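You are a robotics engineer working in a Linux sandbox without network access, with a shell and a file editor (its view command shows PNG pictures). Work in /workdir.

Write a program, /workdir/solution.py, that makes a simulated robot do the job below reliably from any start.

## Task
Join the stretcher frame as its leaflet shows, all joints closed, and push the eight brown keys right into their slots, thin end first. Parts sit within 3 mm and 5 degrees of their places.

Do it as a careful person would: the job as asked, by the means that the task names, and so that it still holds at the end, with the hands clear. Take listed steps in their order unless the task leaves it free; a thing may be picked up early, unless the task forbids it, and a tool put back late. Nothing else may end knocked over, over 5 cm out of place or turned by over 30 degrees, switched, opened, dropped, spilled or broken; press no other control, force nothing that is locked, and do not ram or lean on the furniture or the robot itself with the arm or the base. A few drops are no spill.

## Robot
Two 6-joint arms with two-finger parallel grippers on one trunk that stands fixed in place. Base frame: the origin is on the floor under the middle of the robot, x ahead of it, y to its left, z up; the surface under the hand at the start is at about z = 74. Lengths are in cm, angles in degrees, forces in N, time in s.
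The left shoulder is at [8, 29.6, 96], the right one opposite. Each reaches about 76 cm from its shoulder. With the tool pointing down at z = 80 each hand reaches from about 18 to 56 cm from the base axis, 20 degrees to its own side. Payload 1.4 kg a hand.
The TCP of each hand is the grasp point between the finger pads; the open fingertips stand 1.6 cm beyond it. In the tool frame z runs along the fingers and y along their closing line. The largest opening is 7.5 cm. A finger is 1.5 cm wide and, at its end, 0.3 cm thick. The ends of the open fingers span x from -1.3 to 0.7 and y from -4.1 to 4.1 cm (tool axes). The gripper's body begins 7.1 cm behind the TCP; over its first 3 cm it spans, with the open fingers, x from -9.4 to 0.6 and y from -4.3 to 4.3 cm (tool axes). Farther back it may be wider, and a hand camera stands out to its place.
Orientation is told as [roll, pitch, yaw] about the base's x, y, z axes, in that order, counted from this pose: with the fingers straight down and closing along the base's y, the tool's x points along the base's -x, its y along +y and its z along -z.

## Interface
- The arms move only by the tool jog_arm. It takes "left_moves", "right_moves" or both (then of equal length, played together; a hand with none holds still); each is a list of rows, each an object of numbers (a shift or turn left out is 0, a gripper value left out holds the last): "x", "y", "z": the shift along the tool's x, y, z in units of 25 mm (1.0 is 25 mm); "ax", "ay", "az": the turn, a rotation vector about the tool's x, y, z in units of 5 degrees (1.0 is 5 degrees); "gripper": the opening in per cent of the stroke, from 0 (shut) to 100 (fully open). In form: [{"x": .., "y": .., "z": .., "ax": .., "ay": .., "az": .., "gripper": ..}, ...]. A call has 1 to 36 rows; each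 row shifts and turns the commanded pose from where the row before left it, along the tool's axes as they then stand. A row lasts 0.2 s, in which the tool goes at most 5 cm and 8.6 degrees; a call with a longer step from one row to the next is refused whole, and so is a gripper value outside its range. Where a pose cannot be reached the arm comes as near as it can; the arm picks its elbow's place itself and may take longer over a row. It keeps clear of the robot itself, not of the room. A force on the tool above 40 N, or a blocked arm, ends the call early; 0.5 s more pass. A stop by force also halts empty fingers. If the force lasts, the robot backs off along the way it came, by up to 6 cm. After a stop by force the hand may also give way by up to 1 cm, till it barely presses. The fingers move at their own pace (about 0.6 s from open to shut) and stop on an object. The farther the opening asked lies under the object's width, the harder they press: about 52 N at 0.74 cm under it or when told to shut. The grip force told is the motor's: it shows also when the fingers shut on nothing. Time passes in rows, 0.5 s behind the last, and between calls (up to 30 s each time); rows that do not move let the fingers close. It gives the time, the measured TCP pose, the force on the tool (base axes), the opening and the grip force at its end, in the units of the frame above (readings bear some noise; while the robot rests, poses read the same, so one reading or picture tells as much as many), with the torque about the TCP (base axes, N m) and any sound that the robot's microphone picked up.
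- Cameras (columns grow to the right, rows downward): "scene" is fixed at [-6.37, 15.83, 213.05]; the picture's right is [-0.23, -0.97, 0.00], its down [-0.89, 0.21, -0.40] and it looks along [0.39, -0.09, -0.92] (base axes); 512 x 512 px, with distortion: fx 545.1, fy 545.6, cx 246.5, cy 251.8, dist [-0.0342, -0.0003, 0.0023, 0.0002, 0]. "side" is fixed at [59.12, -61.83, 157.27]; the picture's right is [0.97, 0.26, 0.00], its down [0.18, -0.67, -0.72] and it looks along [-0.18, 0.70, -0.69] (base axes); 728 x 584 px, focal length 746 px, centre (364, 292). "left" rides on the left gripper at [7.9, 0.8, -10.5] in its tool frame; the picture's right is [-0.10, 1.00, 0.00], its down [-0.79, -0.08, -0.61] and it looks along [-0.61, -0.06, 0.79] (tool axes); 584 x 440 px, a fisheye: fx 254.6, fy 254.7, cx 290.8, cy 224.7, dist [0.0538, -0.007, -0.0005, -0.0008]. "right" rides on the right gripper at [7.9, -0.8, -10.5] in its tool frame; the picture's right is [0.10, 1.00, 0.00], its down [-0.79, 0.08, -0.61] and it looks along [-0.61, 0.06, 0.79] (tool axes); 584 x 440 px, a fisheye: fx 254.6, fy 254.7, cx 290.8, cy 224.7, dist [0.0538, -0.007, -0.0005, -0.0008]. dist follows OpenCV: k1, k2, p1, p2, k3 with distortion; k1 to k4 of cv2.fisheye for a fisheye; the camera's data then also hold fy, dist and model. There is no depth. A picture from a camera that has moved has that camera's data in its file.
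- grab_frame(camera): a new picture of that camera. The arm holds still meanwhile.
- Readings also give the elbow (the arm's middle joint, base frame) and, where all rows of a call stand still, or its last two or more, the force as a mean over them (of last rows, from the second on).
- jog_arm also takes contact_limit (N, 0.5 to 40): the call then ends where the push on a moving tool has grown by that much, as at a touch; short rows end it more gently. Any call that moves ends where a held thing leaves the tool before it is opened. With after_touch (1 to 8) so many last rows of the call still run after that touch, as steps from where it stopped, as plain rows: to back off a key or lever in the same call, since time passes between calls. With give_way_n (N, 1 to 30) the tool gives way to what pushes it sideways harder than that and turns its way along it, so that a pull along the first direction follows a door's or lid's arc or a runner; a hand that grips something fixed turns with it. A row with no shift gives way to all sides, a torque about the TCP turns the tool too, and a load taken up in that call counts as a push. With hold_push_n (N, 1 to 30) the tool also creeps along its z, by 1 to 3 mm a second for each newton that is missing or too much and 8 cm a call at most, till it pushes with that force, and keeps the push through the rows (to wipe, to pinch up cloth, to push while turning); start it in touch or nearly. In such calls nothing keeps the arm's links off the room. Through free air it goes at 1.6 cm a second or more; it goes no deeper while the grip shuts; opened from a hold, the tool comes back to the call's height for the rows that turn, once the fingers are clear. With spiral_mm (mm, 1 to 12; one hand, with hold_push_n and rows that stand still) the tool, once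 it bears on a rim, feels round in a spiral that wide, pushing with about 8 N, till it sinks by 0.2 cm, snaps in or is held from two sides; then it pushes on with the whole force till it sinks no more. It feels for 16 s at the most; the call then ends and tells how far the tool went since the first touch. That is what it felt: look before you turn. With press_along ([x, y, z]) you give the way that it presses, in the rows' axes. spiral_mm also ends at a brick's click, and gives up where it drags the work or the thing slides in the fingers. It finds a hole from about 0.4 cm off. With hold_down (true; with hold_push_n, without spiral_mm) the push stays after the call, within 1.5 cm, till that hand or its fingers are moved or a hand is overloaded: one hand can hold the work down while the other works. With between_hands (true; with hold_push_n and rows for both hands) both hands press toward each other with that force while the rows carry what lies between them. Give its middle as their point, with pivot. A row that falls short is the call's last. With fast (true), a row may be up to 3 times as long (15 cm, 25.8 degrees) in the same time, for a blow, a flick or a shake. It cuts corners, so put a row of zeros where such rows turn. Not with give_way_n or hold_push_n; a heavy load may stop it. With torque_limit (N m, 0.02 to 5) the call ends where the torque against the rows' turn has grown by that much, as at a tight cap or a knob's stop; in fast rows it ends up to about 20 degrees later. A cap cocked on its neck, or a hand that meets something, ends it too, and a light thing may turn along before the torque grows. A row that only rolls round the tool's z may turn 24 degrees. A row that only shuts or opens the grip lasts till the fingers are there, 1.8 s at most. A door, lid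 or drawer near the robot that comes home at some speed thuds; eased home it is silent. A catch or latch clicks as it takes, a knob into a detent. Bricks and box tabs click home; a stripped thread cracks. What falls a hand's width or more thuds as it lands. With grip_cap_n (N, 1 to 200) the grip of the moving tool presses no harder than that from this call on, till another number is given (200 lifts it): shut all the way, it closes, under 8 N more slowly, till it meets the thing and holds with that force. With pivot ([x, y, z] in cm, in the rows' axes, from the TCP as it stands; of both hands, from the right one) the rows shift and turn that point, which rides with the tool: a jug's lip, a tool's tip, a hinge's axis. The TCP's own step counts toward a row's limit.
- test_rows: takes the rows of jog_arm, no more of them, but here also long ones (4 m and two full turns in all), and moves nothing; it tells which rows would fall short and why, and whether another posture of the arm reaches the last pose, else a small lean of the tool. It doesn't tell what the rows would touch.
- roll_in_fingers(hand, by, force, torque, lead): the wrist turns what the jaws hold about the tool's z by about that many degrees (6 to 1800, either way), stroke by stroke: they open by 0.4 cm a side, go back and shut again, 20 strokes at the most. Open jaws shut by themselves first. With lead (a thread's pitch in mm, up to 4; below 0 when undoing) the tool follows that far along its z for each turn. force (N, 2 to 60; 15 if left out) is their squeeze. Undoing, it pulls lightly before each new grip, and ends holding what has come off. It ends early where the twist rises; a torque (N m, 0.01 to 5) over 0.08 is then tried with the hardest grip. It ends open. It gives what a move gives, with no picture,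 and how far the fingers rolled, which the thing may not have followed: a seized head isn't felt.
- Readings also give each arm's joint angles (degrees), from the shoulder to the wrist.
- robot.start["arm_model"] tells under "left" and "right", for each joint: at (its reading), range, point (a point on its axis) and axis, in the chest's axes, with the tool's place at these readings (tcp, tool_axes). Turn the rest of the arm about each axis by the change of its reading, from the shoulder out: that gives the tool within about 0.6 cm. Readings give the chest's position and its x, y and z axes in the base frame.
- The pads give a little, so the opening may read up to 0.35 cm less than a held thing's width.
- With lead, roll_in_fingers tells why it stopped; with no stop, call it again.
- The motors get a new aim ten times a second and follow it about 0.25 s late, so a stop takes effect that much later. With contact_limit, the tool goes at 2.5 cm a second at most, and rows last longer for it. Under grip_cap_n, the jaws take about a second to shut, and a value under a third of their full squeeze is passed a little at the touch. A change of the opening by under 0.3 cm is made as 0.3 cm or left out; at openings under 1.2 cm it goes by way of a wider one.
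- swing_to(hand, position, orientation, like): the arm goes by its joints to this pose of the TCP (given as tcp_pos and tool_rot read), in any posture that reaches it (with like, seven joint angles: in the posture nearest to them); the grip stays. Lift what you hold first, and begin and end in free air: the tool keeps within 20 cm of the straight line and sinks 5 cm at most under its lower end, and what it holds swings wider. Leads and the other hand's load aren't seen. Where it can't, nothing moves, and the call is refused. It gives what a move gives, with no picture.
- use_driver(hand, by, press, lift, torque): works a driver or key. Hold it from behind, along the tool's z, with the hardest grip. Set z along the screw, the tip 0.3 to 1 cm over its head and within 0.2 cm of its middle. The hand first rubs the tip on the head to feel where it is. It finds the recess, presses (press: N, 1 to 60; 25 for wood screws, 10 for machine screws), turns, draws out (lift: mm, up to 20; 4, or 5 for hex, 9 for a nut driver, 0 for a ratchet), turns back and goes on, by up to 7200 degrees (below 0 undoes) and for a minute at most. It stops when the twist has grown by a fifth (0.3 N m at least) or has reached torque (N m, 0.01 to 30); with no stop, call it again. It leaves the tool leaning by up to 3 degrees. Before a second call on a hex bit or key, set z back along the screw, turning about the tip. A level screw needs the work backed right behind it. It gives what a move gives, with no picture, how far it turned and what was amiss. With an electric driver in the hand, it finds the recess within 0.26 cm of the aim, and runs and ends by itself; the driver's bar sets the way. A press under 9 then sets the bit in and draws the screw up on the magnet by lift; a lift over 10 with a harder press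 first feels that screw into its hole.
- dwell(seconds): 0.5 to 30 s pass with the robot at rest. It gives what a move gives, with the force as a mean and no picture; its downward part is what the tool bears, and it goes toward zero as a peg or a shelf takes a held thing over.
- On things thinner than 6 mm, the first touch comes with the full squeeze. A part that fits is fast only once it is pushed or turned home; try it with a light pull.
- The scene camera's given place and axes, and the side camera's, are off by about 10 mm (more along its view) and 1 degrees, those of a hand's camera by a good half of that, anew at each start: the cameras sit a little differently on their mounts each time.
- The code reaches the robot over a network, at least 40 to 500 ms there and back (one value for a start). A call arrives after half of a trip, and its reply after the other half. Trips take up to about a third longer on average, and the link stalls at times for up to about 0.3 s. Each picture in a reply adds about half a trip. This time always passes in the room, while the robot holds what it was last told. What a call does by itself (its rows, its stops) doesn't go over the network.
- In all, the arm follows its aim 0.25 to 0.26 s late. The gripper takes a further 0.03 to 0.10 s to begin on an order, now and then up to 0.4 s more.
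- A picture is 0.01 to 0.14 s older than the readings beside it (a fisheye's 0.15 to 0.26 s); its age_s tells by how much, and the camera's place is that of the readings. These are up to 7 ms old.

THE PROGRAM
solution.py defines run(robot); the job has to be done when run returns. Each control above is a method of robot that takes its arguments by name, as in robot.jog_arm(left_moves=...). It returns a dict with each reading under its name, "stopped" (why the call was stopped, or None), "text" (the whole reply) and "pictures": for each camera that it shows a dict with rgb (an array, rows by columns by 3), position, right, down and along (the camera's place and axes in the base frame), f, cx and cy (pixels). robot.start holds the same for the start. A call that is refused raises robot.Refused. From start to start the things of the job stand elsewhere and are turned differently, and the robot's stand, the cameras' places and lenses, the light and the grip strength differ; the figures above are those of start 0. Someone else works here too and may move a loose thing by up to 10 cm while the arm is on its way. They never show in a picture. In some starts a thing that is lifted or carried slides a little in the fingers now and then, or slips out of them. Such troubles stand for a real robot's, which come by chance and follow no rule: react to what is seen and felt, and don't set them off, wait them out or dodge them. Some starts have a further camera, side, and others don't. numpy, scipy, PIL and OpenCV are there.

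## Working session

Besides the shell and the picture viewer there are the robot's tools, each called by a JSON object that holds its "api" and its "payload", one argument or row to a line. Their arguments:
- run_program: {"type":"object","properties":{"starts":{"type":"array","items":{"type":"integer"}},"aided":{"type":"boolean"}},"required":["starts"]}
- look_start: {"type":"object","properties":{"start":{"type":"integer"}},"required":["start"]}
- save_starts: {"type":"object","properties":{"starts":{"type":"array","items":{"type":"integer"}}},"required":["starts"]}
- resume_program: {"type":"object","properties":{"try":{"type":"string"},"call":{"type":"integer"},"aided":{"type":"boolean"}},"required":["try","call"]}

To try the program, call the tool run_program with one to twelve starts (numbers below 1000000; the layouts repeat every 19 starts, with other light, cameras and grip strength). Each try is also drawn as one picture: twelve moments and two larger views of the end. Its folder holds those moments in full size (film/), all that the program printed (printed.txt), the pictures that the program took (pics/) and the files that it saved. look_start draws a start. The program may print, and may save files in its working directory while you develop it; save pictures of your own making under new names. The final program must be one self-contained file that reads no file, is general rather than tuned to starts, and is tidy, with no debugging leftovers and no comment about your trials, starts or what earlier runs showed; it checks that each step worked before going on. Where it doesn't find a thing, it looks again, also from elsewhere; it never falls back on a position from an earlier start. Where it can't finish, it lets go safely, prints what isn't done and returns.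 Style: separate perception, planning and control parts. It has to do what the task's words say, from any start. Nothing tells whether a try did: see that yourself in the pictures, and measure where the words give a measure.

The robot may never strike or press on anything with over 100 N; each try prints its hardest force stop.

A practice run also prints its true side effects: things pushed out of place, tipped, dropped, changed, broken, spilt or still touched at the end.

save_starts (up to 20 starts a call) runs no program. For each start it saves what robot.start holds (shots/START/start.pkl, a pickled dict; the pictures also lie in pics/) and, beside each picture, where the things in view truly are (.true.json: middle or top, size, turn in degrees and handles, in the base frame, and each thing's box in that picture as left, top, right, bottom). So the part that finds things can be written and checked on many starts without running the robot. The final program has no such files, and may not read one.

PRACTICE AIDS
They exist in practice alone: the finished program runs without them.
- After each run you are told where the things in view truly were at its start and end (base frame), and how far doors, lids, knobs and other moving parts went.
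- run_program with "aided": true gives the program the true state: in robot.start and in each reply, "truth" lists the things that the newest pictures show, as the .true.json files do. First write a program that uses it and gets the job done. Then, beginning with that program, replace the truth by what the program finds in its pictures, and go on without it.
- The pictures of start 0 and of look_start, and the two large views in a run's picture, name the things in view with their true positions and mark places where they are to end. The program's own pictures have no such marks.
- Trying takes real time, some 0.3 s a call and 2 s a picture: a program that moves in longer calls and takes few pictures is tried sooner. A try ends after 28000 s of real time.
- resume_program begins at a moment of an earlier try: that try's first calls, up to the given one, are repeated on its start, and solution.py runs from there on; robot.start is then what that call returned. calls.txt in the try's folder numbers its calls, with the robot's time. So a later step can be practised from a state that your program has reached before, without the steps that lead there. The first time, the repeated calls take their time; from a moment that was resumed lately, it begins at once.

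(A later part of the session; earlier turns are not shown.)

View /workdir/pics/m.png

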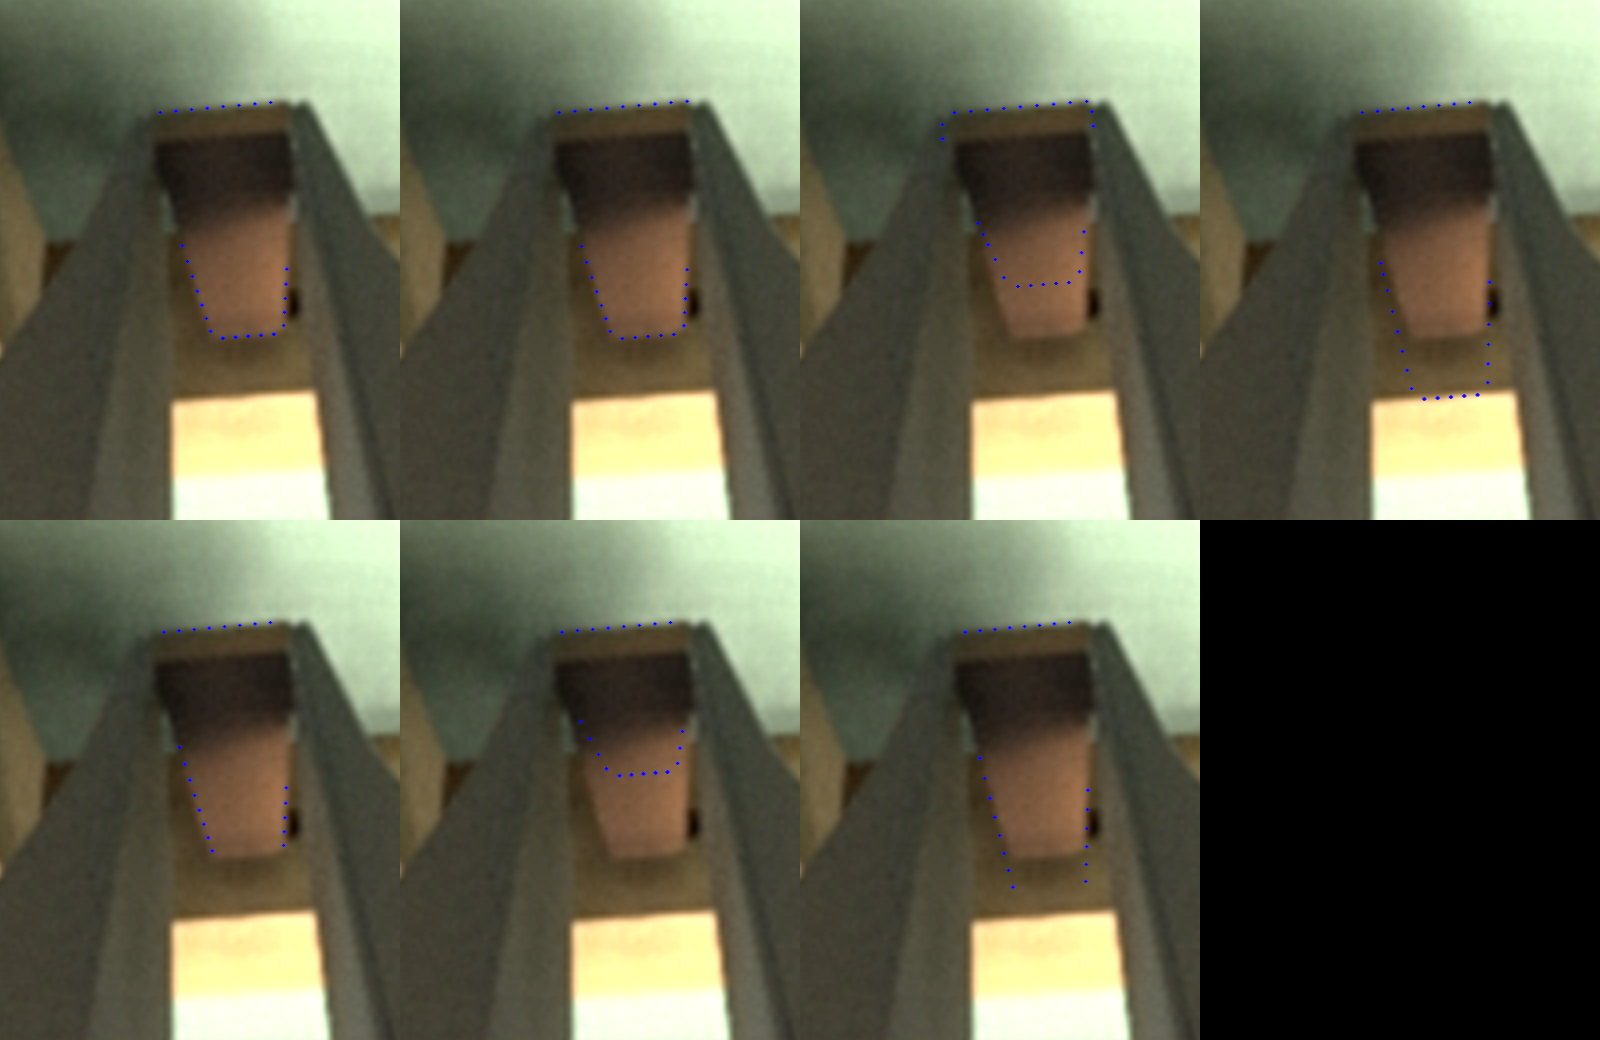

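```bash
cd /workdir && ls && wc -l src/* && cat src/10_geometry* src/15_kinematics* src/20_shapes*
```

```text
build.sh
dev
lay.py
pics
recs
runs
shots
solution.py
src
src_old
start0
   141 src/10_geometry.py
    61 src/15_kinematics.py
   132 src/20_shapes.py
   290 src/30_edges.py
   132 src/35_search.py
   372 src/40_world.py
   195 src/45_eyes.py
   155 src/50_holds.py
   150 src/55_space.py
   220 src/60_plan.py
    89 src/65_frame.py
   113 src/70_arm.py
   413 src/75_skills.py
   228 src/80_job.py
  2691 total
"""Join a stretcher frame and key its corners with two arms.

Lengths are in cm, angles in degrees, forces in N. Poses are 4 x 4 matrices in the base frame.
The file has five parts: geometry, perception, planning, control and the job itself.
"""
import functools
import itertools
from collections import Counter, namedtuple

import cv2
import numpy as np
from scipy.ndimage import maximum_filter1d
from scipy.spatial.transform import Rotation

HANDS = ("left", "right")


class Setback(Exception):
    """A step did not go as meant; the job looks again and plans anew."""


class GiveUp(Exception):
    """The job can't be finished."""


# ======================================================================================
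# Geometry
# ======================================================================================

TABLE_Z = 74.0
UP = np.array([0.0, 0.0, 1.0])
TOOL_DOWN = np.diag([-1.0, 1.0, -1.0])


def rot(vector):
    """Rotation matrix of a rotation vector in degrees."""
    return cv2.Rodrigues(np.radians(np.asarray(vector, float)))[0]


def rot_vector(matrix):
    return Rotation.from_matrix(matrix).as_rotvec(degrees=True)


def pose(position=(0, 0, 0), matrix=None):
    out = np.eye(4)
    out[:3, 3] = position
    if matrix is not None:
        out[:3, :3] = matrix
    return out


def flat(x, y, z, yaw=0.0):
    """Level poses at points, turned about the vertical."""
    x, y, z, yaw = np.broadcast_arrays(x, y, z, np.radians(yaw))
    out = np.tile(np.eye(4), x.shape + (1, 1))
    out[..., 0, 0] = out[..., 1, 1] = np.cos(yaw)
    out[..., 1, 0], out[..., 0, 1] = np.sin(yaw), -np.sin(yaw)
    out[..., :3, 3] = np.stack([x, y, z], -1)
    return out


def inverse(p):
    return pose(-p[:3, :3].T @ p[:3, 3], p[:3, :3].T)


def apply(poses, points):
    """The points as each of the poses places them."""
    moved = np.asarray(points, float) @ np.swapaxes(poses[..., :3, :3], -1, -2)
    return moved + (poses[..., :3, 3] if np.ndim(points) == 1 else poses[..., None, :3, 3])


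def shifted(poses, offset):
    out = np.array(poses)
    out[..., :3, 3] += offset
    return out


def nudged(p, step):
    """The pose shifted by step[:3] and turned about its own origin by step[3:]."""
    return pose(p[:3, 3] + step[:3], rot(step[3:]) @ p[:3, :3])


def difference(a, b):
    """The step that nudges b onto a."""
    return np.r_[a[:3, 3] - b[:3, 3], rot_vector(a[:3, :3] @ b[:3, :3].T)]


def yaw_of(p):
    return np.degrees(np.arctan2(p[1, 0], p[0, 0]))


def level(p, z):
    """The level pose under or over this one."""
    return flat(p[0, 3], p[1, 3], z, yaw_of(p))


def wrap(angle, period=360.0):
    return (angle + period / 2) % period - period / 2


def unit(v):
    return v / (np.linalg.norm(v, axis=-1, keepdims=True) + 1e-12)


def norm(v):
    return float(np.linalg.norm(v))


def lattice(*axes):
    """All combinations of the values on the axes, as rows."""
    return np.stack(np.meshgrid(*axes, indexing="ij"), -1).reshape(-1, len(axes)).astype(float)


def spread_of(*deviations):
    return np.diag(np.square(deviations, dtype=float))


def lever(offset):
    """How a step of one frame moves a frame that is fixed to it at this offset."""
    out = np.eye(6)
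    out[:3, 3:] = np.radians(np.cross(np.eye(3), offset).T)
    return out


def both(matrix):
    """A rotation acting on the shift and on the turn of a step."""
    return np.kron(np.eye(2), matrix)


def angle_about(axis, a, b):
    """The signed angles from a to b about an axis."""
    return np.degrees(np.arctan2(np.cross(a, b) @ axis, (a * b).sum(-1) - (a @ axis) * (b @ axis)))


def turned(vectors, axis, angles):
    """Each vector turned about the axis by its own angle."""
    angles = np.radians(angles)[..., None]
    along = (vectors @ axis)[..., None] * axis
    return along + (vectors - along) * np.cos(angles) + np.cross(axis, vectors) * np.sin(angles)


class Kinematics:
    """One arm's six joints, from the model that the robot gives."""

    def __init__(self, model, chest):
        used = [i for i, axis in enumerate(model["axis"]) if np.any(axis)]
        self.used = used
        self.at, self.range = np.array(model["at"])[used], np.array(model["range"])[used]
        self.axes = unit(np.array(model["axis"])[used]) @ chest[:3, :3].T
        self.points = apply(chest, np.array(model["point"])[used])
        tool_axes = Rotation.from_matrix(np.array(model["tool_axes"]).T).as_matrix()
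        self.tool = chest @ pose(model["tcp"], tool_axes)
        self.base = self.points[0]
        roll = self.axes[5]
        wrist = self.points[5] + roll * ((self.points[4] - self.points[5]) @ roll)
        self.wrist_in_tool = apply(inverse(self.tool), wrist)
        self.roll_in_tool = self.tool[:3, :3].T @ roll
        self.radial = unit(np.cross(self.axes[1], UP))
        self.chain = [self.in_plane(p) for p in (*self.points[1:4], wrist)]

    def in_plane(self, points):
        """Points as complex numbers in the plane of the unswung arm."""
        return (points - self.base) @ self.radial + 1j * points[..., 2]

    def forward(self, joints):
        """The tool's pose, and each joint's axis and a point on it."""
        whole, axes, points = np.eye(4), [], []
        for axis, point, turn in zip(self.axes, self.points, joints - self.at):
            axes.append(whole[:3, :3] @ axis)
            points.append(apply(whole, point))
            matrix = rot(axis * turn)
            whole = whole @ pose(point - matrix @ point, matrix)
        return whole @ self.tool, np.array(axes), np.array(points)

    def solve(self, tools):
        """The joint angles for poses. Beyond the arm's reach the elbow's angle runs on into the negative."""
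        offset = apply(tools, self.wrist_in_tool) - self.base
        swing = angle_about(self.axes[0], self.radial, offset)
        offset, roll, side = (turned(v, self.axes[0], -swing)
                              for v in (offset, tools[..., :3, :3] @ self.roll_in_tool, tools[..., :3, 0]))
        pitch = angle_about(self.axes[1], self.axes[5], roll)
        shoulder, elbow, hinge, wrist = self.chain
        reach = self.in_plane(offset + self.base) + (hinge - wrist) * np.exp(-1j * np.radians(pitch)) - shoulder
        upper, fore = abs(elbow - shoulder), abs(hinge - elbow)
        cosine = (abs(reach) ** 2 + upper ** 2 - fore ** 2) / (2 * upper * abs(reach))
        upper_arm = upper * np.exp(1j * (np.angle(reach) + np.arccos(np.clip(cosine, -1, 1))))
        first = -np.degrees(np.angle(upper_arm / (elbow - shoulder)))
        second = -np.degrees(np.angle((reach - upper_arm) / (hinge - elbow)))
        roll, side = (turned(v, self.axes[1], -pitch) for v in (roll, side))
        lean = angle_about(self.axes[4], self.axes[5], roll)
        twist = angle_about(self.axes[5], self.tool[:3, 0], turned(side, self.axes[4], -lean))
        joints = wrap(self.at + np.stack([swing, first, second - first, pitch - second, lean, twist], -1))
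        joints[..., 2] -= 8 * np.maximum(abs(reach) - upper - fore, 0)
        return joints

    def margin(self, joints):
        """Degrees left to the nearest joint limit. A nearly straight arm sways, so the elbow has a limit of its own."""
        room = np.minimum(joints - self.range[:, 0], self.range[:, 1] - joints)
        room[..., 2] = np.minimum((joints[..., 2] - 38.0) / 2, self.range[2, 1] - joints[..., 2])
        return room.min(-1)


# ======================================================================================
# Perception: shapes of the parts
# ======================================================================================

BENCH, WOOD, WOOD_SIDE, BROWN, HOLE, FINGER, UNKNOWN = range(7)

BAR_HEIGHT, BAR_WIDTH, BRACE_WIDTH = 3.4, 3.2, 2.6
LONG_HALF, SHORT_HALF, TENON_LENGTH = 20.0, 6.8, 2.2
TENON_WIDTH, TENON_HEIGHT, CHAMFER = 2.2, 1.0, 0.2
CORNER_AT = LONG_HALF - BAR_WIDTH / 2
LONG_SLOT_AT, SHORT_SLOT_AT = 13.2, 3.2
MORTISE_DARK, SLOT_DARK = (2.28, 1.0), (1.54, 0.53)      # the part of each opening that looks dark
KEY_HALF, KEY_THICK, KEY_HEAD, KEY_TIP, KEY_BEVEL = 2.49, 0.5, 1.82, 1.14, 0.14
RACK_HALF, RACK_PLATE, RACK_TOP = (11.0, 7.5), 0.4, 1.62
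RAIL_AT, RAIL_WIDTH, RAIL_HALF = 4.0, 2.52, 10.5
BAR_Z, BAR_TOP = TABLE_Z + BAR_HEIGHT / 2, TABLE_Z + BAR_HEIGHT
# Sections of a finger: tool z, from x, to x, inner and outer face counted from the pad.
FINGER_SECTIONS = ((-5.2, -6.55, 0.82, 0.37, 2.32), (-1.12, -2.8, 0.75, 0.05, 0.72),
                   (1.6, -0.52, 0.7, 0.0, 0.28))

BLOCK_FACES = ((0, 1, 3, 2), (4, 5, 7, 6), (0, 1, 5, 4), (2, 3, 7, 6), (0, 2, 6, 4), (1, 3, 7, 5))
BLOCK_EDGES = [(tuple(sorted(set(f) & set(g))), (i, j))
               for (i, f), (j, g) in itertools.combinations(enumerate(BLOCK_FACES), 2)
               if len(set(f) & set(g)) == 2]


def loft(sections):
    """Convex blocks between rectangles (x, y0, y1, z0, z1) that follow each other along x."""
    rings = [[(x, y, z) for y in (y0, y1) for z in (z0, z1)] for x, y0, y1, z0, z1 in sections]
    return [np.array(a + b, float) for a, b in zip(rings, rings[1:])]


def box(x0, x1, y0, y1, z0, z1):
    return loft([(x0, y0, y1, z0, z1), (x1, y0, y1, z0, z1)])


def taper(sections):
    """Like loft, for centred rectangles (x, width, height)."""
    return loft([(x, -w / 2, w / 2, -h / 2, h / 2) for x, w, h in sections])


class Shape:
    """Convex blocks with a material each, and points along their edges."""

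    def __init__(self, groups, spacing=0.2):
        self.corners = np.array([b for blocks, _ in groups for b in blocks])
        self.material = np.array([m for blocks, m in groups for _ in blocks])
        quads = self.corners[:, np.array(BLOCK_FACES)]
        normal = unit(np.cross(quads[:, :, 2] - quads[:, :, 0], quads[:, :, 3] - quads[:, :, 1]))
        outward = quads.mean(2) - self.corners.mean(1)[:, None]
        self.normal = normal * np.sign((normal * outward).sum(-1, keepdims=True))
        self.offset = (self.normal * quads.mean(2)).sum(-1)
        rows = []
        for block, corners in enumerate(self.corners):
            for (a, b), faces in BLOCK_EDGES:
                length = norm(corners[b] - corners[a])
                count = int(round(length / spacing))
                rows += [(block, a, b, *faces, k, (k + 0.5) / count) for k in range(count)]
        rows = np.array(rows)
        block, a, b, face_a, face_b, self.rank = rows[:, :6].astype(int).T
        start, end = self.corners[block, a], self.corners[block, b]
        self.points = start + rows[:, 6:] * (end - start)
        self.tangents = unit(end - start)
        self.sides = np.stack([self.normal[block, face_a], self.normal[block, face_b]], 1)
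        self.spacing = spacing
        self.half = np.abs(self.corners).max((0, 1))
        self.holes = self.corners[self.material == HOLE].mean(1)


def hole(at, size):
    """A dark opening in a bar's inner face; its lower lip is lit."""
    width, height = size
    return box(at - width / 2, at + width / 2, BAR_WIDTH / 2 - 0.02, BAR_WIDTH / 2 + 0.003,
               0.055 - height / 2, 0.055 + height / 2)


def long_shape():
    """x runs along the bar, y out of the face with the mortises, z up."""
    holes = hole(0, MORTISE_DARK)
    for s in (-1, 1):
        holes += hole(s * CORNER_AT, MORTISE_DARK) + hole(s * LONG_SLOT_AT, SLOT_DARK)
    body = taper([(-LONG_HALF, BAR_WIDTH, BAR_HEIGHT), (LONG_HALF, BAR_WIDTH, BAR_HEIGHT)])
    return Shape([(body, WOOD), (holes, HOLE)])


def short_shape(width, slots):
    """x runs along the bar, y out of the face with the key slots, z up."""
    blocks = taper([(-SHORT_HALF, width, BAR_HEIGHT), (SHORT_HALF, width, BAR_HEIGHT)])
    w, h, end = TENON_WIDTH, TENON_HEIGHT, SHORT_HALF + TENON_LENGTH
    holes = []
    for s in (-1, 1):
        blocks += taper([(s * SHORT_HALF, w, h), (s * (end - CHAMFER), w, h),
                         (s * end, w - 2 * CHAMFER, h - 2 * CHAMFER)])
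        if slots:
            holes += hole(s * SHORT_SLOT_AT, SLOT_DARK)
    return Shape([(blocks, WOOD), (holes, HOLE)])


def key_shape():
    """x points to the thin end, z up."""
    return Shape([(taper([(-KEY_HALF, KEY_HEAD, KEY_THICK), (KEY_HALF - KEY_BEVEL, KEY_TIP, KEY_THICK),
                          (KEY_HALF, KEY_TIP - 2.4 * KEY_BEVEL, KEY_THICK - 2 * KEY_BEVEL)]), BROWN)], 0.1)


def rack_shape():
    """x runs along the rails; the origin lies on the bench."""
    blocks = box(-RACK_HALF[0], RACK_HALF[0], -RACK_HALF[1], RACK_HALF[1], 0, RACK_PLATE)
    for y in (-RAIL_AT, RAIL_AT):
        blocks += box(-RAIL_HALF, RAIL_HALF, y - RAIL_WIDTH / 2, y + RAIL_WIDTH / 2, RACK_PLATE, RACK_TOP)
    return Shape([(blocks, WOOD)])


LONG, SHORT, BRACE = long_shape(), short_shape(BAR_WIDTH, True), short_shape(BRACE_WIDTH, False)
KEY, RACK = key_shape(), rack_shape()


@functools.cache
def gripper_shape(opening, margin=0.0):
    """The fingers and the gripper's body in the tool frame."""
    fingers = []
    for s in (-1, 1):
        rings = [(z + margin, x0 - margin, x1 + margin, s * (opening / 2 + inner - margin),
                  s * (opening / 2 + outer + margin)) for z, x0, x1, inner, outer in FINGER_SECTIONS]
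        fingers += [b[:, [1, 2, 0]] for b in loft(rings)]
    base = FINGER_SECTIONS[0][0] + 0.3
    reach = max(opening / 2 + 3.0, 5.2)
    roots = [box(-9.4, 1.0, *sorted((s * (opening / 2 - 0.1), s * (opening / 2 + 3.0))), -7.0, base)[0]
             for s in (-1, 1)]
    body = box(-9.4, 1.2, -reach, reach, -20.0, -5.9)
    return Shape([(fingers, FINGER), (roots + body, UNKNOWN)], 0.1)
```

```bash
cd /workdir && cat src/30_edges* src/35_search*
```

```text
# ======================================================================================
# Perception: fitting shapes to the edges in a picture
# ======================================================================================

# How bright and how red each material looks, on a rough scale.
LOOK_BRIGHT = np.array([0.0, 0.5, -0.4, -0.7, -1.6, -1.6, 0.0])
LOOK_RED = np.array([-1.0, 0.4, 0.3, 1.0, 0.5, 0.0, 0.0])
GAMMA = 1.4        # brings pixel values near to the scale on which the lens blurs


class Body:
    """A shape at a pose."""

    def __init__(self, shape, where, rides=False, traced=True):
        self.shape, self.pose = shape, where
        self.rides = rides          # the pose is told in the camera's frame
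        self.traced = traced        # False: it only hides other things
        self.shown = self.matched = 0

    @property
    def share(self):
        """How much of its outline was found in the last picture."""
        return self.matched / max(self.shown, 1)


class View:
    """One picture with its lens and the pose that the camera is believed to have."""

    def __init__(self, picture):
        self.rgb = np.asarray(picture["rgb"], np.float32)
        self.focal = np.array([picture["f"], picture.get("fy", picture["f"])], float)
        self.centre = np.array([picture["cx"], picture["cy"]], float)
        self.dist = np.array(picture.get("dist", np.zeros(5)), float)
        self.fisheye = picture.get("model") == "fisheye"
        axes = np.stack([picture["right"], picture["down"], picture["along"]], 1)
        self.pose = pose(picture["position"], Rotation.from_matrix(axes).as_matrix())
        self.seen = []
        lit = cv2.blur(self.rgb.max(2), (5, 5)) > 9
        self.usable = cv2.erode(cv2.morphologyEx(lit.astype(np.uint8), cv2.MORPH_CLOSE, np.ones((15, 15))),
                                np.ones((13, 13)), borderValue=0) > 0

    def pixels(self, local):
        """Picture points of points in the camera's frame."""
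        x, y, z = np.moveaxis(local, -1, 0)
        k = self.dist
        if self.fisheye:
            r = np.hypot(x, y) + 1e-9
            t = np.minimum(np.arctan2(r, z), 1.7)
            t2 = t * t
            scale = t * (1 + t2 * (k[0] + t2 * (k[1] + t2 * (k[2] + t2 * k[3])))) / r
            u, v = x * scale, y * scale
        else:
            z = np.maximum(z, 1e-3)
            x, y = np.clip(x / z, -1.2, 1.2), np.clip(y / z, -1.2, 1.2)
            r2 = x * x + y * y
            scale = 1 + r2 * (k[0] + r2 * (k[1] + r2 * k[4]))
            u = x * scale + 2 * k[2] * x * y + k[3] * (r2 + 2 * x * x)
            v = y * scale + 2 * k[3] * x * y + k[2] * (r2 + 2 * y * y)
        return np.stack([u, v], -1) * self.focal + self.centre

    def project(self, points):
        return self.pixels(apply(inverse(self.pose), points))

    def inside(self, pixels):
        rows, columns = self.usable.shape
        u = np.clip(np.rint(pixels[..., 0]).astype(int), 0, columns - 1)
        v = np.clip(np.rint(pixels[..., 1]).astype(int), 0, rows - 1)
        return self.usable[v, u]

    def local(self, body):
        return body.pose if body.rides else inverse(self.pose) @ body.pose


def sample(image, pixels):
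    """Values of an image at an array of picture points."""
    grid = pixels.reshape(pixels.shape[0], -1, 2).astype(np.float32)
    values = cv2.remap(image, grid, None, cv2.INTER_LINEAR, borderMode=cv2.BORDER_REPLICATE)
    return values.reshape(pixels.shape[:-1] + image.shape[2:])


def cast(view, bodies, rays):
    """For unit rays in the camera's frame: the distance, body and look of what each one meets."""
    distance = np.full(len(rays), np.inf)
    owner = np.full(len(rays), -1)
    look = np.full(len(rays), BENCH)
    up = view.pose[2, :3]
    for index, body in enumerate(bodies):
        shape, place = body.shape, view.local(body)
        corners = apply(place, shape.corners.reshape(-1, 3))
        middle = corners.mean(0)
        radius = np.linalg.norm(corners - middle, axis=1).max()
        near = np.flatnonzero(np.linalg.norm(np.cross(rays, middle), axis=1) < radius)
        if not len(near):
            continue
        normal = shape.normal @ place[:3, :3].T
        slope = np.einsum("bfk,nk->nbf", normal, rays[near])
        reach = (shape.offset + normal @ place[:3, 3]) / np.where(np.abs(slope) < 1e-9, 1e-9, slope)
        entries = np.where(slope < 0, reach, -np.inf)
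        enter, leave = entries.max(2), np.where(slope < 0, np.inf, reach).min(2)
        enter = np.where((enter < leave) & (enter > 0), enter, np.inf)
        block = enter.argmin(1)
        rows = np.arange(len(near))
        first = enter[rows, block]
        material = shape.material[block]
        upright = normal[block, entries[rows, block].argmax(1)] @ up < 0.5
        material = np.where((material == WOOD) & upright, WOOD_SIDE, material)
        closer = first < distance[near]
        hit = near[closer]
        distance[hit], owner[hit], look[hit] = first[closer], index, material[closer]
    return distance, owner, look


class Outline:
    """The points on edges of the bodies that should show in a view, with the looks on both sides."""

    def __init__(self, view, bodies, pitch=4.0):
        found = []
        for index, body in enumerate(bodies):
            if not body.traced:
                continue
            shape, place = body.shape, view.local(body)
            points = apply(place, shape.points)
            tangents = shape.tangents @ place[:3, :3].T
            facing = (np.einsum("nsk,nk->ns", shape.sides @ place[:3, :3].T, points) < 0).any(1)
            pixels = view.pixels(points)
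            along = view.pixels(points + shape.spacing * tangents) - pixels
            every = 2 ** np.clip(np.rint(np.log2(pitch / (np.linalg.norm(along, axis=1) + 1e-6))), 0, 6)
            keep = np.flatnonzero(facing & view.inside(pixels) & ((shape.rank + every // 2) % every == 0))
            found.append((np.full(len(keep), index), keep, points[keep], tangents[keep], along[keep]))
        body, number, points, tangents, along = (np.concatenate(column) for column in zip(*found))
        depth = np.linalg.norm(points, axis=1)
        across = unit(np.cross(points, tangents)) * (depth / view.focal[0])[:, None]
        normals = unit(along[:, ::-1] * (1, -1))
        normals *= np.sign(((view.pixels(points + across) - view.pixels(points)) * normals).sum(1))[:, None]
        offsets = np.array([-0.3, 0.3, -2.0, 2.0])[:, None, None]
        distance, owner, look = (a.reshape(4, -1) for a in
                                 cast(view, bodies, unit(points + offsets * across).reshape(-1, 3)))
        own = ((owner[:2] == body) & (np.abs(distance[:2] - depth) < 0.02 * depth)).any(0)
        covered = (distance[:2] < 0.98 * depth).any(0) | ((distance[2:] < 0.98 * depth) & (owner[2:] != body)).any(0)
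        bright = LOOK_BRIGHT[look[1]] - LOOK_BRIGHT[look[0]]
        red = LOOK_RED[look[1]] - LOOK_RED[look[0]]
        on_bench = (look[:2] == BENCH).any(0) & ~(look[:2] == FINGER).any(0)
        keep = own & ~covered & (look[0] != look[1]) & ~(look == UNKNOWN).any(0)
        self.body, self.number, self.normals = body[keep], number[keep], normals[keep]
        self.looks = look[:2, keep]
        self.clean = (look[:2] == look[2:]).all(0)[keep]
        self.signature = unit(np.stack([np.where(on_bench, 0.25, 1.0) * bright, red], 1))[keep]

    def points(self, view, bodies):
        """The outline in the camera's frame, at the present poses."""
        out = np.zeros((len(self.body), 3))
        for index in np.unique(self.body):
            mine = self.body == index
            out[mine] = apply(view.local(bodies[index]), bodies[index].shape.points[self.number[mine]])
        return out


def trace(view, outline, pixels, reach):
    """Looks along each normal for the expected step in colour; gives its offset and whether it is there."""
    offsets = np.arange(-reach - 3.0, reach + 3.01, 0.5)
    along = outline.normals[:, ::-1] * (1, -1)
    grid = (pixels[:, None, None] + offsets[None, :, None, None] * outline.normals[:, None, None]
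            + np.array([-1.5, -0.5, 0.5, 1.5])[None, None, :, None] * along[:, None, None])
    colour = sample(view.rgb, grid).mean(2)
    logs = np.log(colour + 10)
    bright, red = logs[..., :2].mean(2), 3.5 * (logs[..., 0] - logs[..., 1])
    signal = outline.signature[:, :1] * bright + outline.signature[:, 1:] * red
    step = (signal[:, 6:] + signal[:, 5:-1] - signal[:, 1:-5] - signal[:, :-6])[:, 3:-3] / 2
    middle = offsets[6:-6]
    peak = np.ones_like(step, bool)
    peak[:, 1:] &= step[:, 1:] >= step[:, :-1]
    peak[:, :-1] &= step[:, :-1] >= step[:, 1:]
    merit = np.sqrt(np.maximum(step, 0)) * peak * (1 - 0.5 * (middle / reach) ** 2)
    best = merit.argmax(1)
    rows = np.arange(len(best))
    found = (step[rows, best] > 0.13) & (best > 0) & (best < len(middle) - 1)
    window = colour[rows[:, None], best[:, None] + 6 + np.arange(-4, 5)] ** GAMMA
    mix = np.stack([window[..., :2].mean(2), 3.0 * (window[..., 0] - window[..., 1])], 2)
    rise = np.einsum("nsk,nk->ns", np.diff(mix, axis=1), mix[:, -1] - mix[:, 0])
    rise = np.maximum(rise - 0.3 * rise.max(1, keepdims=True), 0)
    fine = rise @ (0.5 * np.arange(-3.5, 4)) / (rise.sum(1) + 1e-9)
    return middle[best] + fine, found


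def fit(view, bodies, free=(), covariance=None, reaches=(8, 5, 3, 2), start=None):
    """Moves the free things (the view or bodies) until the outlines lie on the picture's edges.

    covariance tells how far they may stray from start, their poses as first believed. Each body is
    told how many of its outline points should show and how many matched. Gives the new covariance
    and the outline.
    """
    start = start or [thing.pose.copy() for thing in free]
    prior = np.linalg.inv(covariance) if free else np.zeros((0, 0))
    normal = prior
    for reach in reaches:
        outline = Outline(view, bodies, 4.0 if reach < 5 else 7.0)
        if len(outline.body) < 4:
            error, found = np.zeros(len(outline.body)), np.zeros(len(outline.body), bool)
            break
        points = outline.points(view, bodies)
        pixels = view.pixels(points)
        offset, found = trace(view, outline, pixels, reach)
        target = pixels + offset[:, None] * outline.normals
        riding = np.array([body.rides for body in bodies])[outline.body]
        for scale in (0.6 * reach, 0.35 * reach, 0.2 * reach):
            error = ((target - pixels) * outline.normals).sum(1)
            if not free:
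                break
            slope = np.stack([((view.pixels(points + 0.01 * e) - pixels) * outline.normals).sum(1) * 100
                              for e in np.eye(3)], 1)
            jacobian = np.zeros((len(points), len(prior)))
            for k, thing in enumerate(free):
                if thing is view:
                    mine, origin, sign, axes = ~riding, 0.0, -1, view.pose[:3, :3]
                else:
                    mine, origin, sign = outline.body == bodies.index(thing), view.local(thing)[:3, 3], 1
                    axes = np.eye(3) if thing.rides else view.pose[:3, :3]
                jacobian[mine, 6 * k:6 * k + 3] = sign * slope[mine] @ axes.T
                jacobian[mine, 6 * k + 3:6 * k + 6] = sign * np.radians(
                    np.cross(points[mine] - origin, slope[mine]) @ axes.T)
            weight = found * np.where(outline.clean, 1.0, 0.4) / (1 + (error / max(scale, 0.5)) ** 2) ** 2
            weight /= max(0.8, 0.3 * reach) ** 2
            drift = np.concatenate([difference(thing.pose, p) for thing, p in zip(free, start)])
            normal = prior + jacobian.T @ (weight[:, None] * jacobian)
            step = np.linalg.solve(normal, jacobian.T @ (weight * error) - prior @ drift)
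            for k, thing in enumerate(free):
                thing.pose = nudged(thing.pose, step[6 * k:6 * k + 6])
            points = outline.points(view, bodies)
            pixels = view.pixels(points)
        outline.target, outline.found = target, found
    good = found & (np.abs(error) < 1.0)
    for index, body in enumerate(bodies):
        if body.traced:
            body.shown, body.matched = int((outline.body == index).sum()), int(good[outline.body == index].sum())
    outline.error, outline.good = error, good
    return np.linalg.inv(normal), outline


def ramp(values, low, high):
    return np.clip((values - low) / (high - low), 0, 1)


class Colours:
    """Maps of how much each pixel looks like bench, pale wood or a brown key, judged against the bench's hue."""

    def __init__(self, view):
        smooth = cv2.GaussianBlur(view.rgb, (0, 0), 0.8)
        logs = np.log(smooth + 5)
        red, yellow = logs[..., 0] - logs[..., 1], logs[..., 1] - logs[..., 2]
        green = (red < -0.03) & (yellow > 0) & (smooth[..., 1] > 70) & view.usable
        counts, edges = np.histogram(red[green], np.arange(-0.35, 0, 0.02))
        green &= np.abs(red - edges[counts.argmax()] - 0.01) < 0.04
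        if not green.any():
            green = view.usable
        red, yellow, bright = (image - np.median(image[green]) for image in (red, yellow, logs[..., 1]))
        lit = (ramp(smooth.max(2), 25, 50) * view.usable).astype(np.float32)
        self.bench = lit * ramp(-np.abs(red + 0.02), -0.13, -0.07) * ramp(yellow, -0.12, -0.06)
        self.wood = lit * ramp(red, 0.05, 0.12) * ramp(yellow + 0.1 * ramp(bright, 0.1, 0.25), -0.06, 0.02)
        self.key = lit * ramp(red - 0.6 * yellow, 0.17, 0.24) * ramp(-bright, 0.0, 0.2) * (red < 0.6)


def align(view, bodies, group, spread, pivot):
    """Searches widely for the motion of a group of bodies that makes their outline part wood from bench.

    The group is shifted, and turned about the pivot, within the spread. Gives the motion as a pose.
    """
    outline = Outline(view, bodies, 8.0)
    pairs = np.sort(outline.looks, axis=0)
    use = (pairs[0] == BENCH) & (pairs[1] <= BROWN) & np.array([b in group for b in bodies])[outline.body]
    if use.sum() < 12:
        return np.eye(4)
    points = apply(view.pose, outline.points(view, bodies)[use])
    inward = outline.normals[use] * np.where(outline.looks[0, use] == BENCH, 1, -1)[:, None]
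    contrast = view.colours.wood - view.colours.bench
    random = np.random.default_rng(0)
    spread = np.maximum(spread, 1e-4)
    steps, width = np.zeros((1, 6)), spread.copy()
    for count, blur in ((1200, 7), (500, 6), (400, 5), (300, 4), (300, 3), (300, 2.5), (200, 2), (200, 2)):
        blur = blur if view.fisheye else max(blur / 2, 1.5)
        image = cv2.GaussianBlur(contrast, (0, 0), blur)
        drawn = steps[random.integers(len(steps), size=count)] + random.normal(size=(count, 6)) * width
        steps = np.vstack([steps, drawn])
        turns = Rotation.from_rotvec(-steps[:, 3:], degrees=True).as_matrix()
        pixels = view.project((points - pivot) @ turns + pivot + steps[:, None, :3])
        score = (sample(image, pixels + blur * inward) - sample(image, pixels - blur * inward)).mean(1)
        steps = steps[np.argsort(0.003 * ((steps / spread) ** 2).sum(1) - score)[:12]]
        width = width * 0.6
    return pose(pivot + steps[0, :3], rot(steps[0, 3:])) @ pose(-pivot)


# ======================================================================================
# Perception: finding parts anywhere in a picture, and telling them apart
# ======================================================================================


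def silhouette(view, bodies):
    """The pixels that these bodies cover."""
    mask = np.zeros(view.usable.shape, np.uint8)
    for body in bodies:
        place = view.local(body)
        for corners in body.shape.corners:
            steps = np.linspace(0, 1, 9)[:, None, None]
            points = apply(place, corners[:4] + steps * (corners[4:] - corners[:4]))
            for piece in zip(points, points[1:]):
                piece = np.vstack(piece)
                piece = piece[piece[:, 2] > 0.5]
                if len(piece) > 2:
                    cv2.fillConvexPoly(mask, cv2.convexHull(np.rint(view.pixels(piece)).astype(np.int32)), 1)
    return mask


def overhead(view, image, xs, ys, z):
    """An image as it lies on a level grid; rows follow x and columns y."""
    points = np.stack(np.broadcast_arrays(xs[:, None], ys[None], z), -1)
    return sample(image.astype(np.float32), view.project(points))


def disc(radius):
    size = 2 * int(round(radius)) + 1
    return cv2.getStructuringElement(cv2.MORPH_ELLIPSE, (size, size))


@functools.cache
def stencil(shape, yaw, step):
    """Weights that are positive on a shape's footprint and negative on a ring around it."""
    corners = apply(flat(0, 0, 0, yaw), shape.corners)[..., 1::-1] / step
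    half = int(np.abs(corners).max()) + 5
    inside = np.zeros((2 * half + 1,) * 2, np.uint8)
    for block in corners:
        cv2.fillConvexPoly(inside, cv2.convexHull(np.rint(16 * (block + half)).astype(np.int32)), 1, shift=4)
    ring, core = cv2.dilate(inside, disc(3)) - inside, cv2.erode(inside, disc(1))
    return (core / core.sum() - ring / ring.sum()).astype(np.float32)


def search(view, shape, height, others, centre, radius):
    """Yields rough level poses of a shape at this height whose footprint has the right colour, the best first.

    Only the square of this radius about the centre is searched; others are the bodies that are accounted for.
    """
    length, width = 2 * shape.half[:2]
    step = 0.16 if shape is KEY else 0.33
    xs, ys = (np.arange(c - radius - length / 2, c + radius + length / 2, step) for c in centre[:2])
    if shape is KEY:
        image, others = view.colours.key, [body for body in others if body.shape.material[0] != WOOD]
    else:
        image = cv2.morphologyEx(view.colours.wood, cv2.MORPH_CLOSE, disc(4 if view.fisheye else 1))
    hidden = np.maximum(silhouette(view, others), ~view.usable)
    levels = height + 0.8 * shape.corners[0, :2, 2]
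    column = np.min([overhead(view, np.maximum(image, hidden), xs, ys, z) for z in levels], 0)
    unknown = np.min([overhead(view, hidden, xs, ys, z) for z in levels], 0)
    evidence = column * (2 - unknown) - 1
    yaws = np.arange(0, 180, 2 if shape is LONG else 6)
    scores = np.array([cv2.filter2D(evidence, -1, stencil(shape, yaw, step)) for yaw in yaws])
    best, cells = scores.max(0), np.stack(np.broadcast_arrays(xs[:, None], ys, height), -1)
    while best.max() > 1.1:
        i, j = np.unravel_index(best.argmax(), best.shape)
        found = flat(*cells[i, j], yaws[scores[:, i, j].argmax()])
        near = np.abs(apply(inverse(found), cells))
        best[(near[..., 0] < 0.7 * length) & (near[..., 1] < 0.9 * width)] = 0
        yield found


def snapped(view, shape, where, others, spread=(0.6, 0.6, 0.002, 0.02, 0.02, 4.0)):
    """A body of this shape, moved from a rough pose onto the picture's edges; merit tells how well it fits."""
    body, axes = Body(shape, where), both(where[:3, :3])
    scenery = [Body(other.shape, other.pose, other.rides, traced=False) for other in others]
    _, outline = fit(view, [body] + scenery, [body], axes @ spread_of(*spread) @ axes.T,
                     (12, 8, 5, 3, 2) if view.fisheye else (4, 3, 2, 2))
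    body.merit = float(np.mean(outline.good / (1 + (outline.error / 0.4) ** 2))) if body.shown else 0.0
    return body


def surface(view, body, points):
    """Where points on a body's surface lie in the picture, and whether each is in plain sight."""
    local = apply(view.local(body), points.reshape(-1, 3))
    distance, _, _ = cast(view, view.bodies, unit(local))
    pixels = view.pixels(local)
    seen = view.inside(pixels) & (np.abs(distance - np.linalg.norm(local, axis=1)) < 0.15)
    return pixels.reshape(points.shape[:-1] + (2,)), seen.reshape(points.shape[:-1])


def absent(view, body):
    """Whether the place where a body's top should show has plainly not its colour."""
    half = body.shape.half
    reach = SHORT_HALF if body.shape in (SHORT, BRACE) else half[0]
    points = lattice(np.linspace(-0.9, 0.9, 16) * reach, (-0.2 * half[1], 0.2 * half[1]), [half[2]])
    pixels, seen = surface(view, body, points)
    colour = sample(view.colours.key if body.shape is KEY else view.colours.wood, pixels)
    return seen.sum() >= 8 and colour[seen].mean() < 0.6


def hole_cue(view, body):
    """Evidence that a bar's holes are in the face that its pose names (above 0) or in the opposite one.

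    A face that looks blank counts for little, since a hole seen from above shows its lit floor.
    """
    evidence = 0.0
    patch = lattice((0.0, -1.9, 1.9), [0], np.linspace(-0.4, 0.4, 5)).reshape(3, 5, 3)
    for side in (1, -1):
        for centre in body.shape.holes[np.abs(body.shape.holes[:, 0]) < CORNER_AT - 1]:
            pixels, seen = surface(view, body, centre * (1, side, 1) + patch)
            if seen.all() and norm(pixels[0, -1] - pixels[0, 0]) > 3:
                bright = np.log(sample(view.rgb, pixels)[..., :2].mean(2) + 5)
                evidence += side * np.clip(((bright[1:].min(0) - bright[0]).max() - 0.12) / 0.2, -0.1, 1)
    return evidence


def stamp_cue(view, body):
    """How much darker and bluer than elsewhere the most inked stretch of a long bar's top is."""
    across = np.linspace(-1.2, 1.2, 13)
    points = lattice(np.arange(-18, 18.1, 0.2), across, [BAR_HEIGHT / 2]).reshape(-1, len(across), 3)
    pixels, seen = surface(view, body, points)
    seen = seen.all(1) & (np.linalg.norm(pixels[:, -1] - pixels[:, 0], axis=1) > 5)
    if seen.sum() < 60:
        return 0.0
    logs = np.log(sample(view.rgb, pixels[seen]) + 5)
    contrast = logs[:, 3:-3] - logs[:, [0, 1, -2, -1]].mean(1, keepdims=True)
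    contrast -= np.median(contrast, 0)
    ink = np.minimum(-contrast[..., 0], contrast[..., 2] - contrast[..., 0]).mean(1)
    return np.convolve(ink, np.ones(25) / 25, "valid").max()
```

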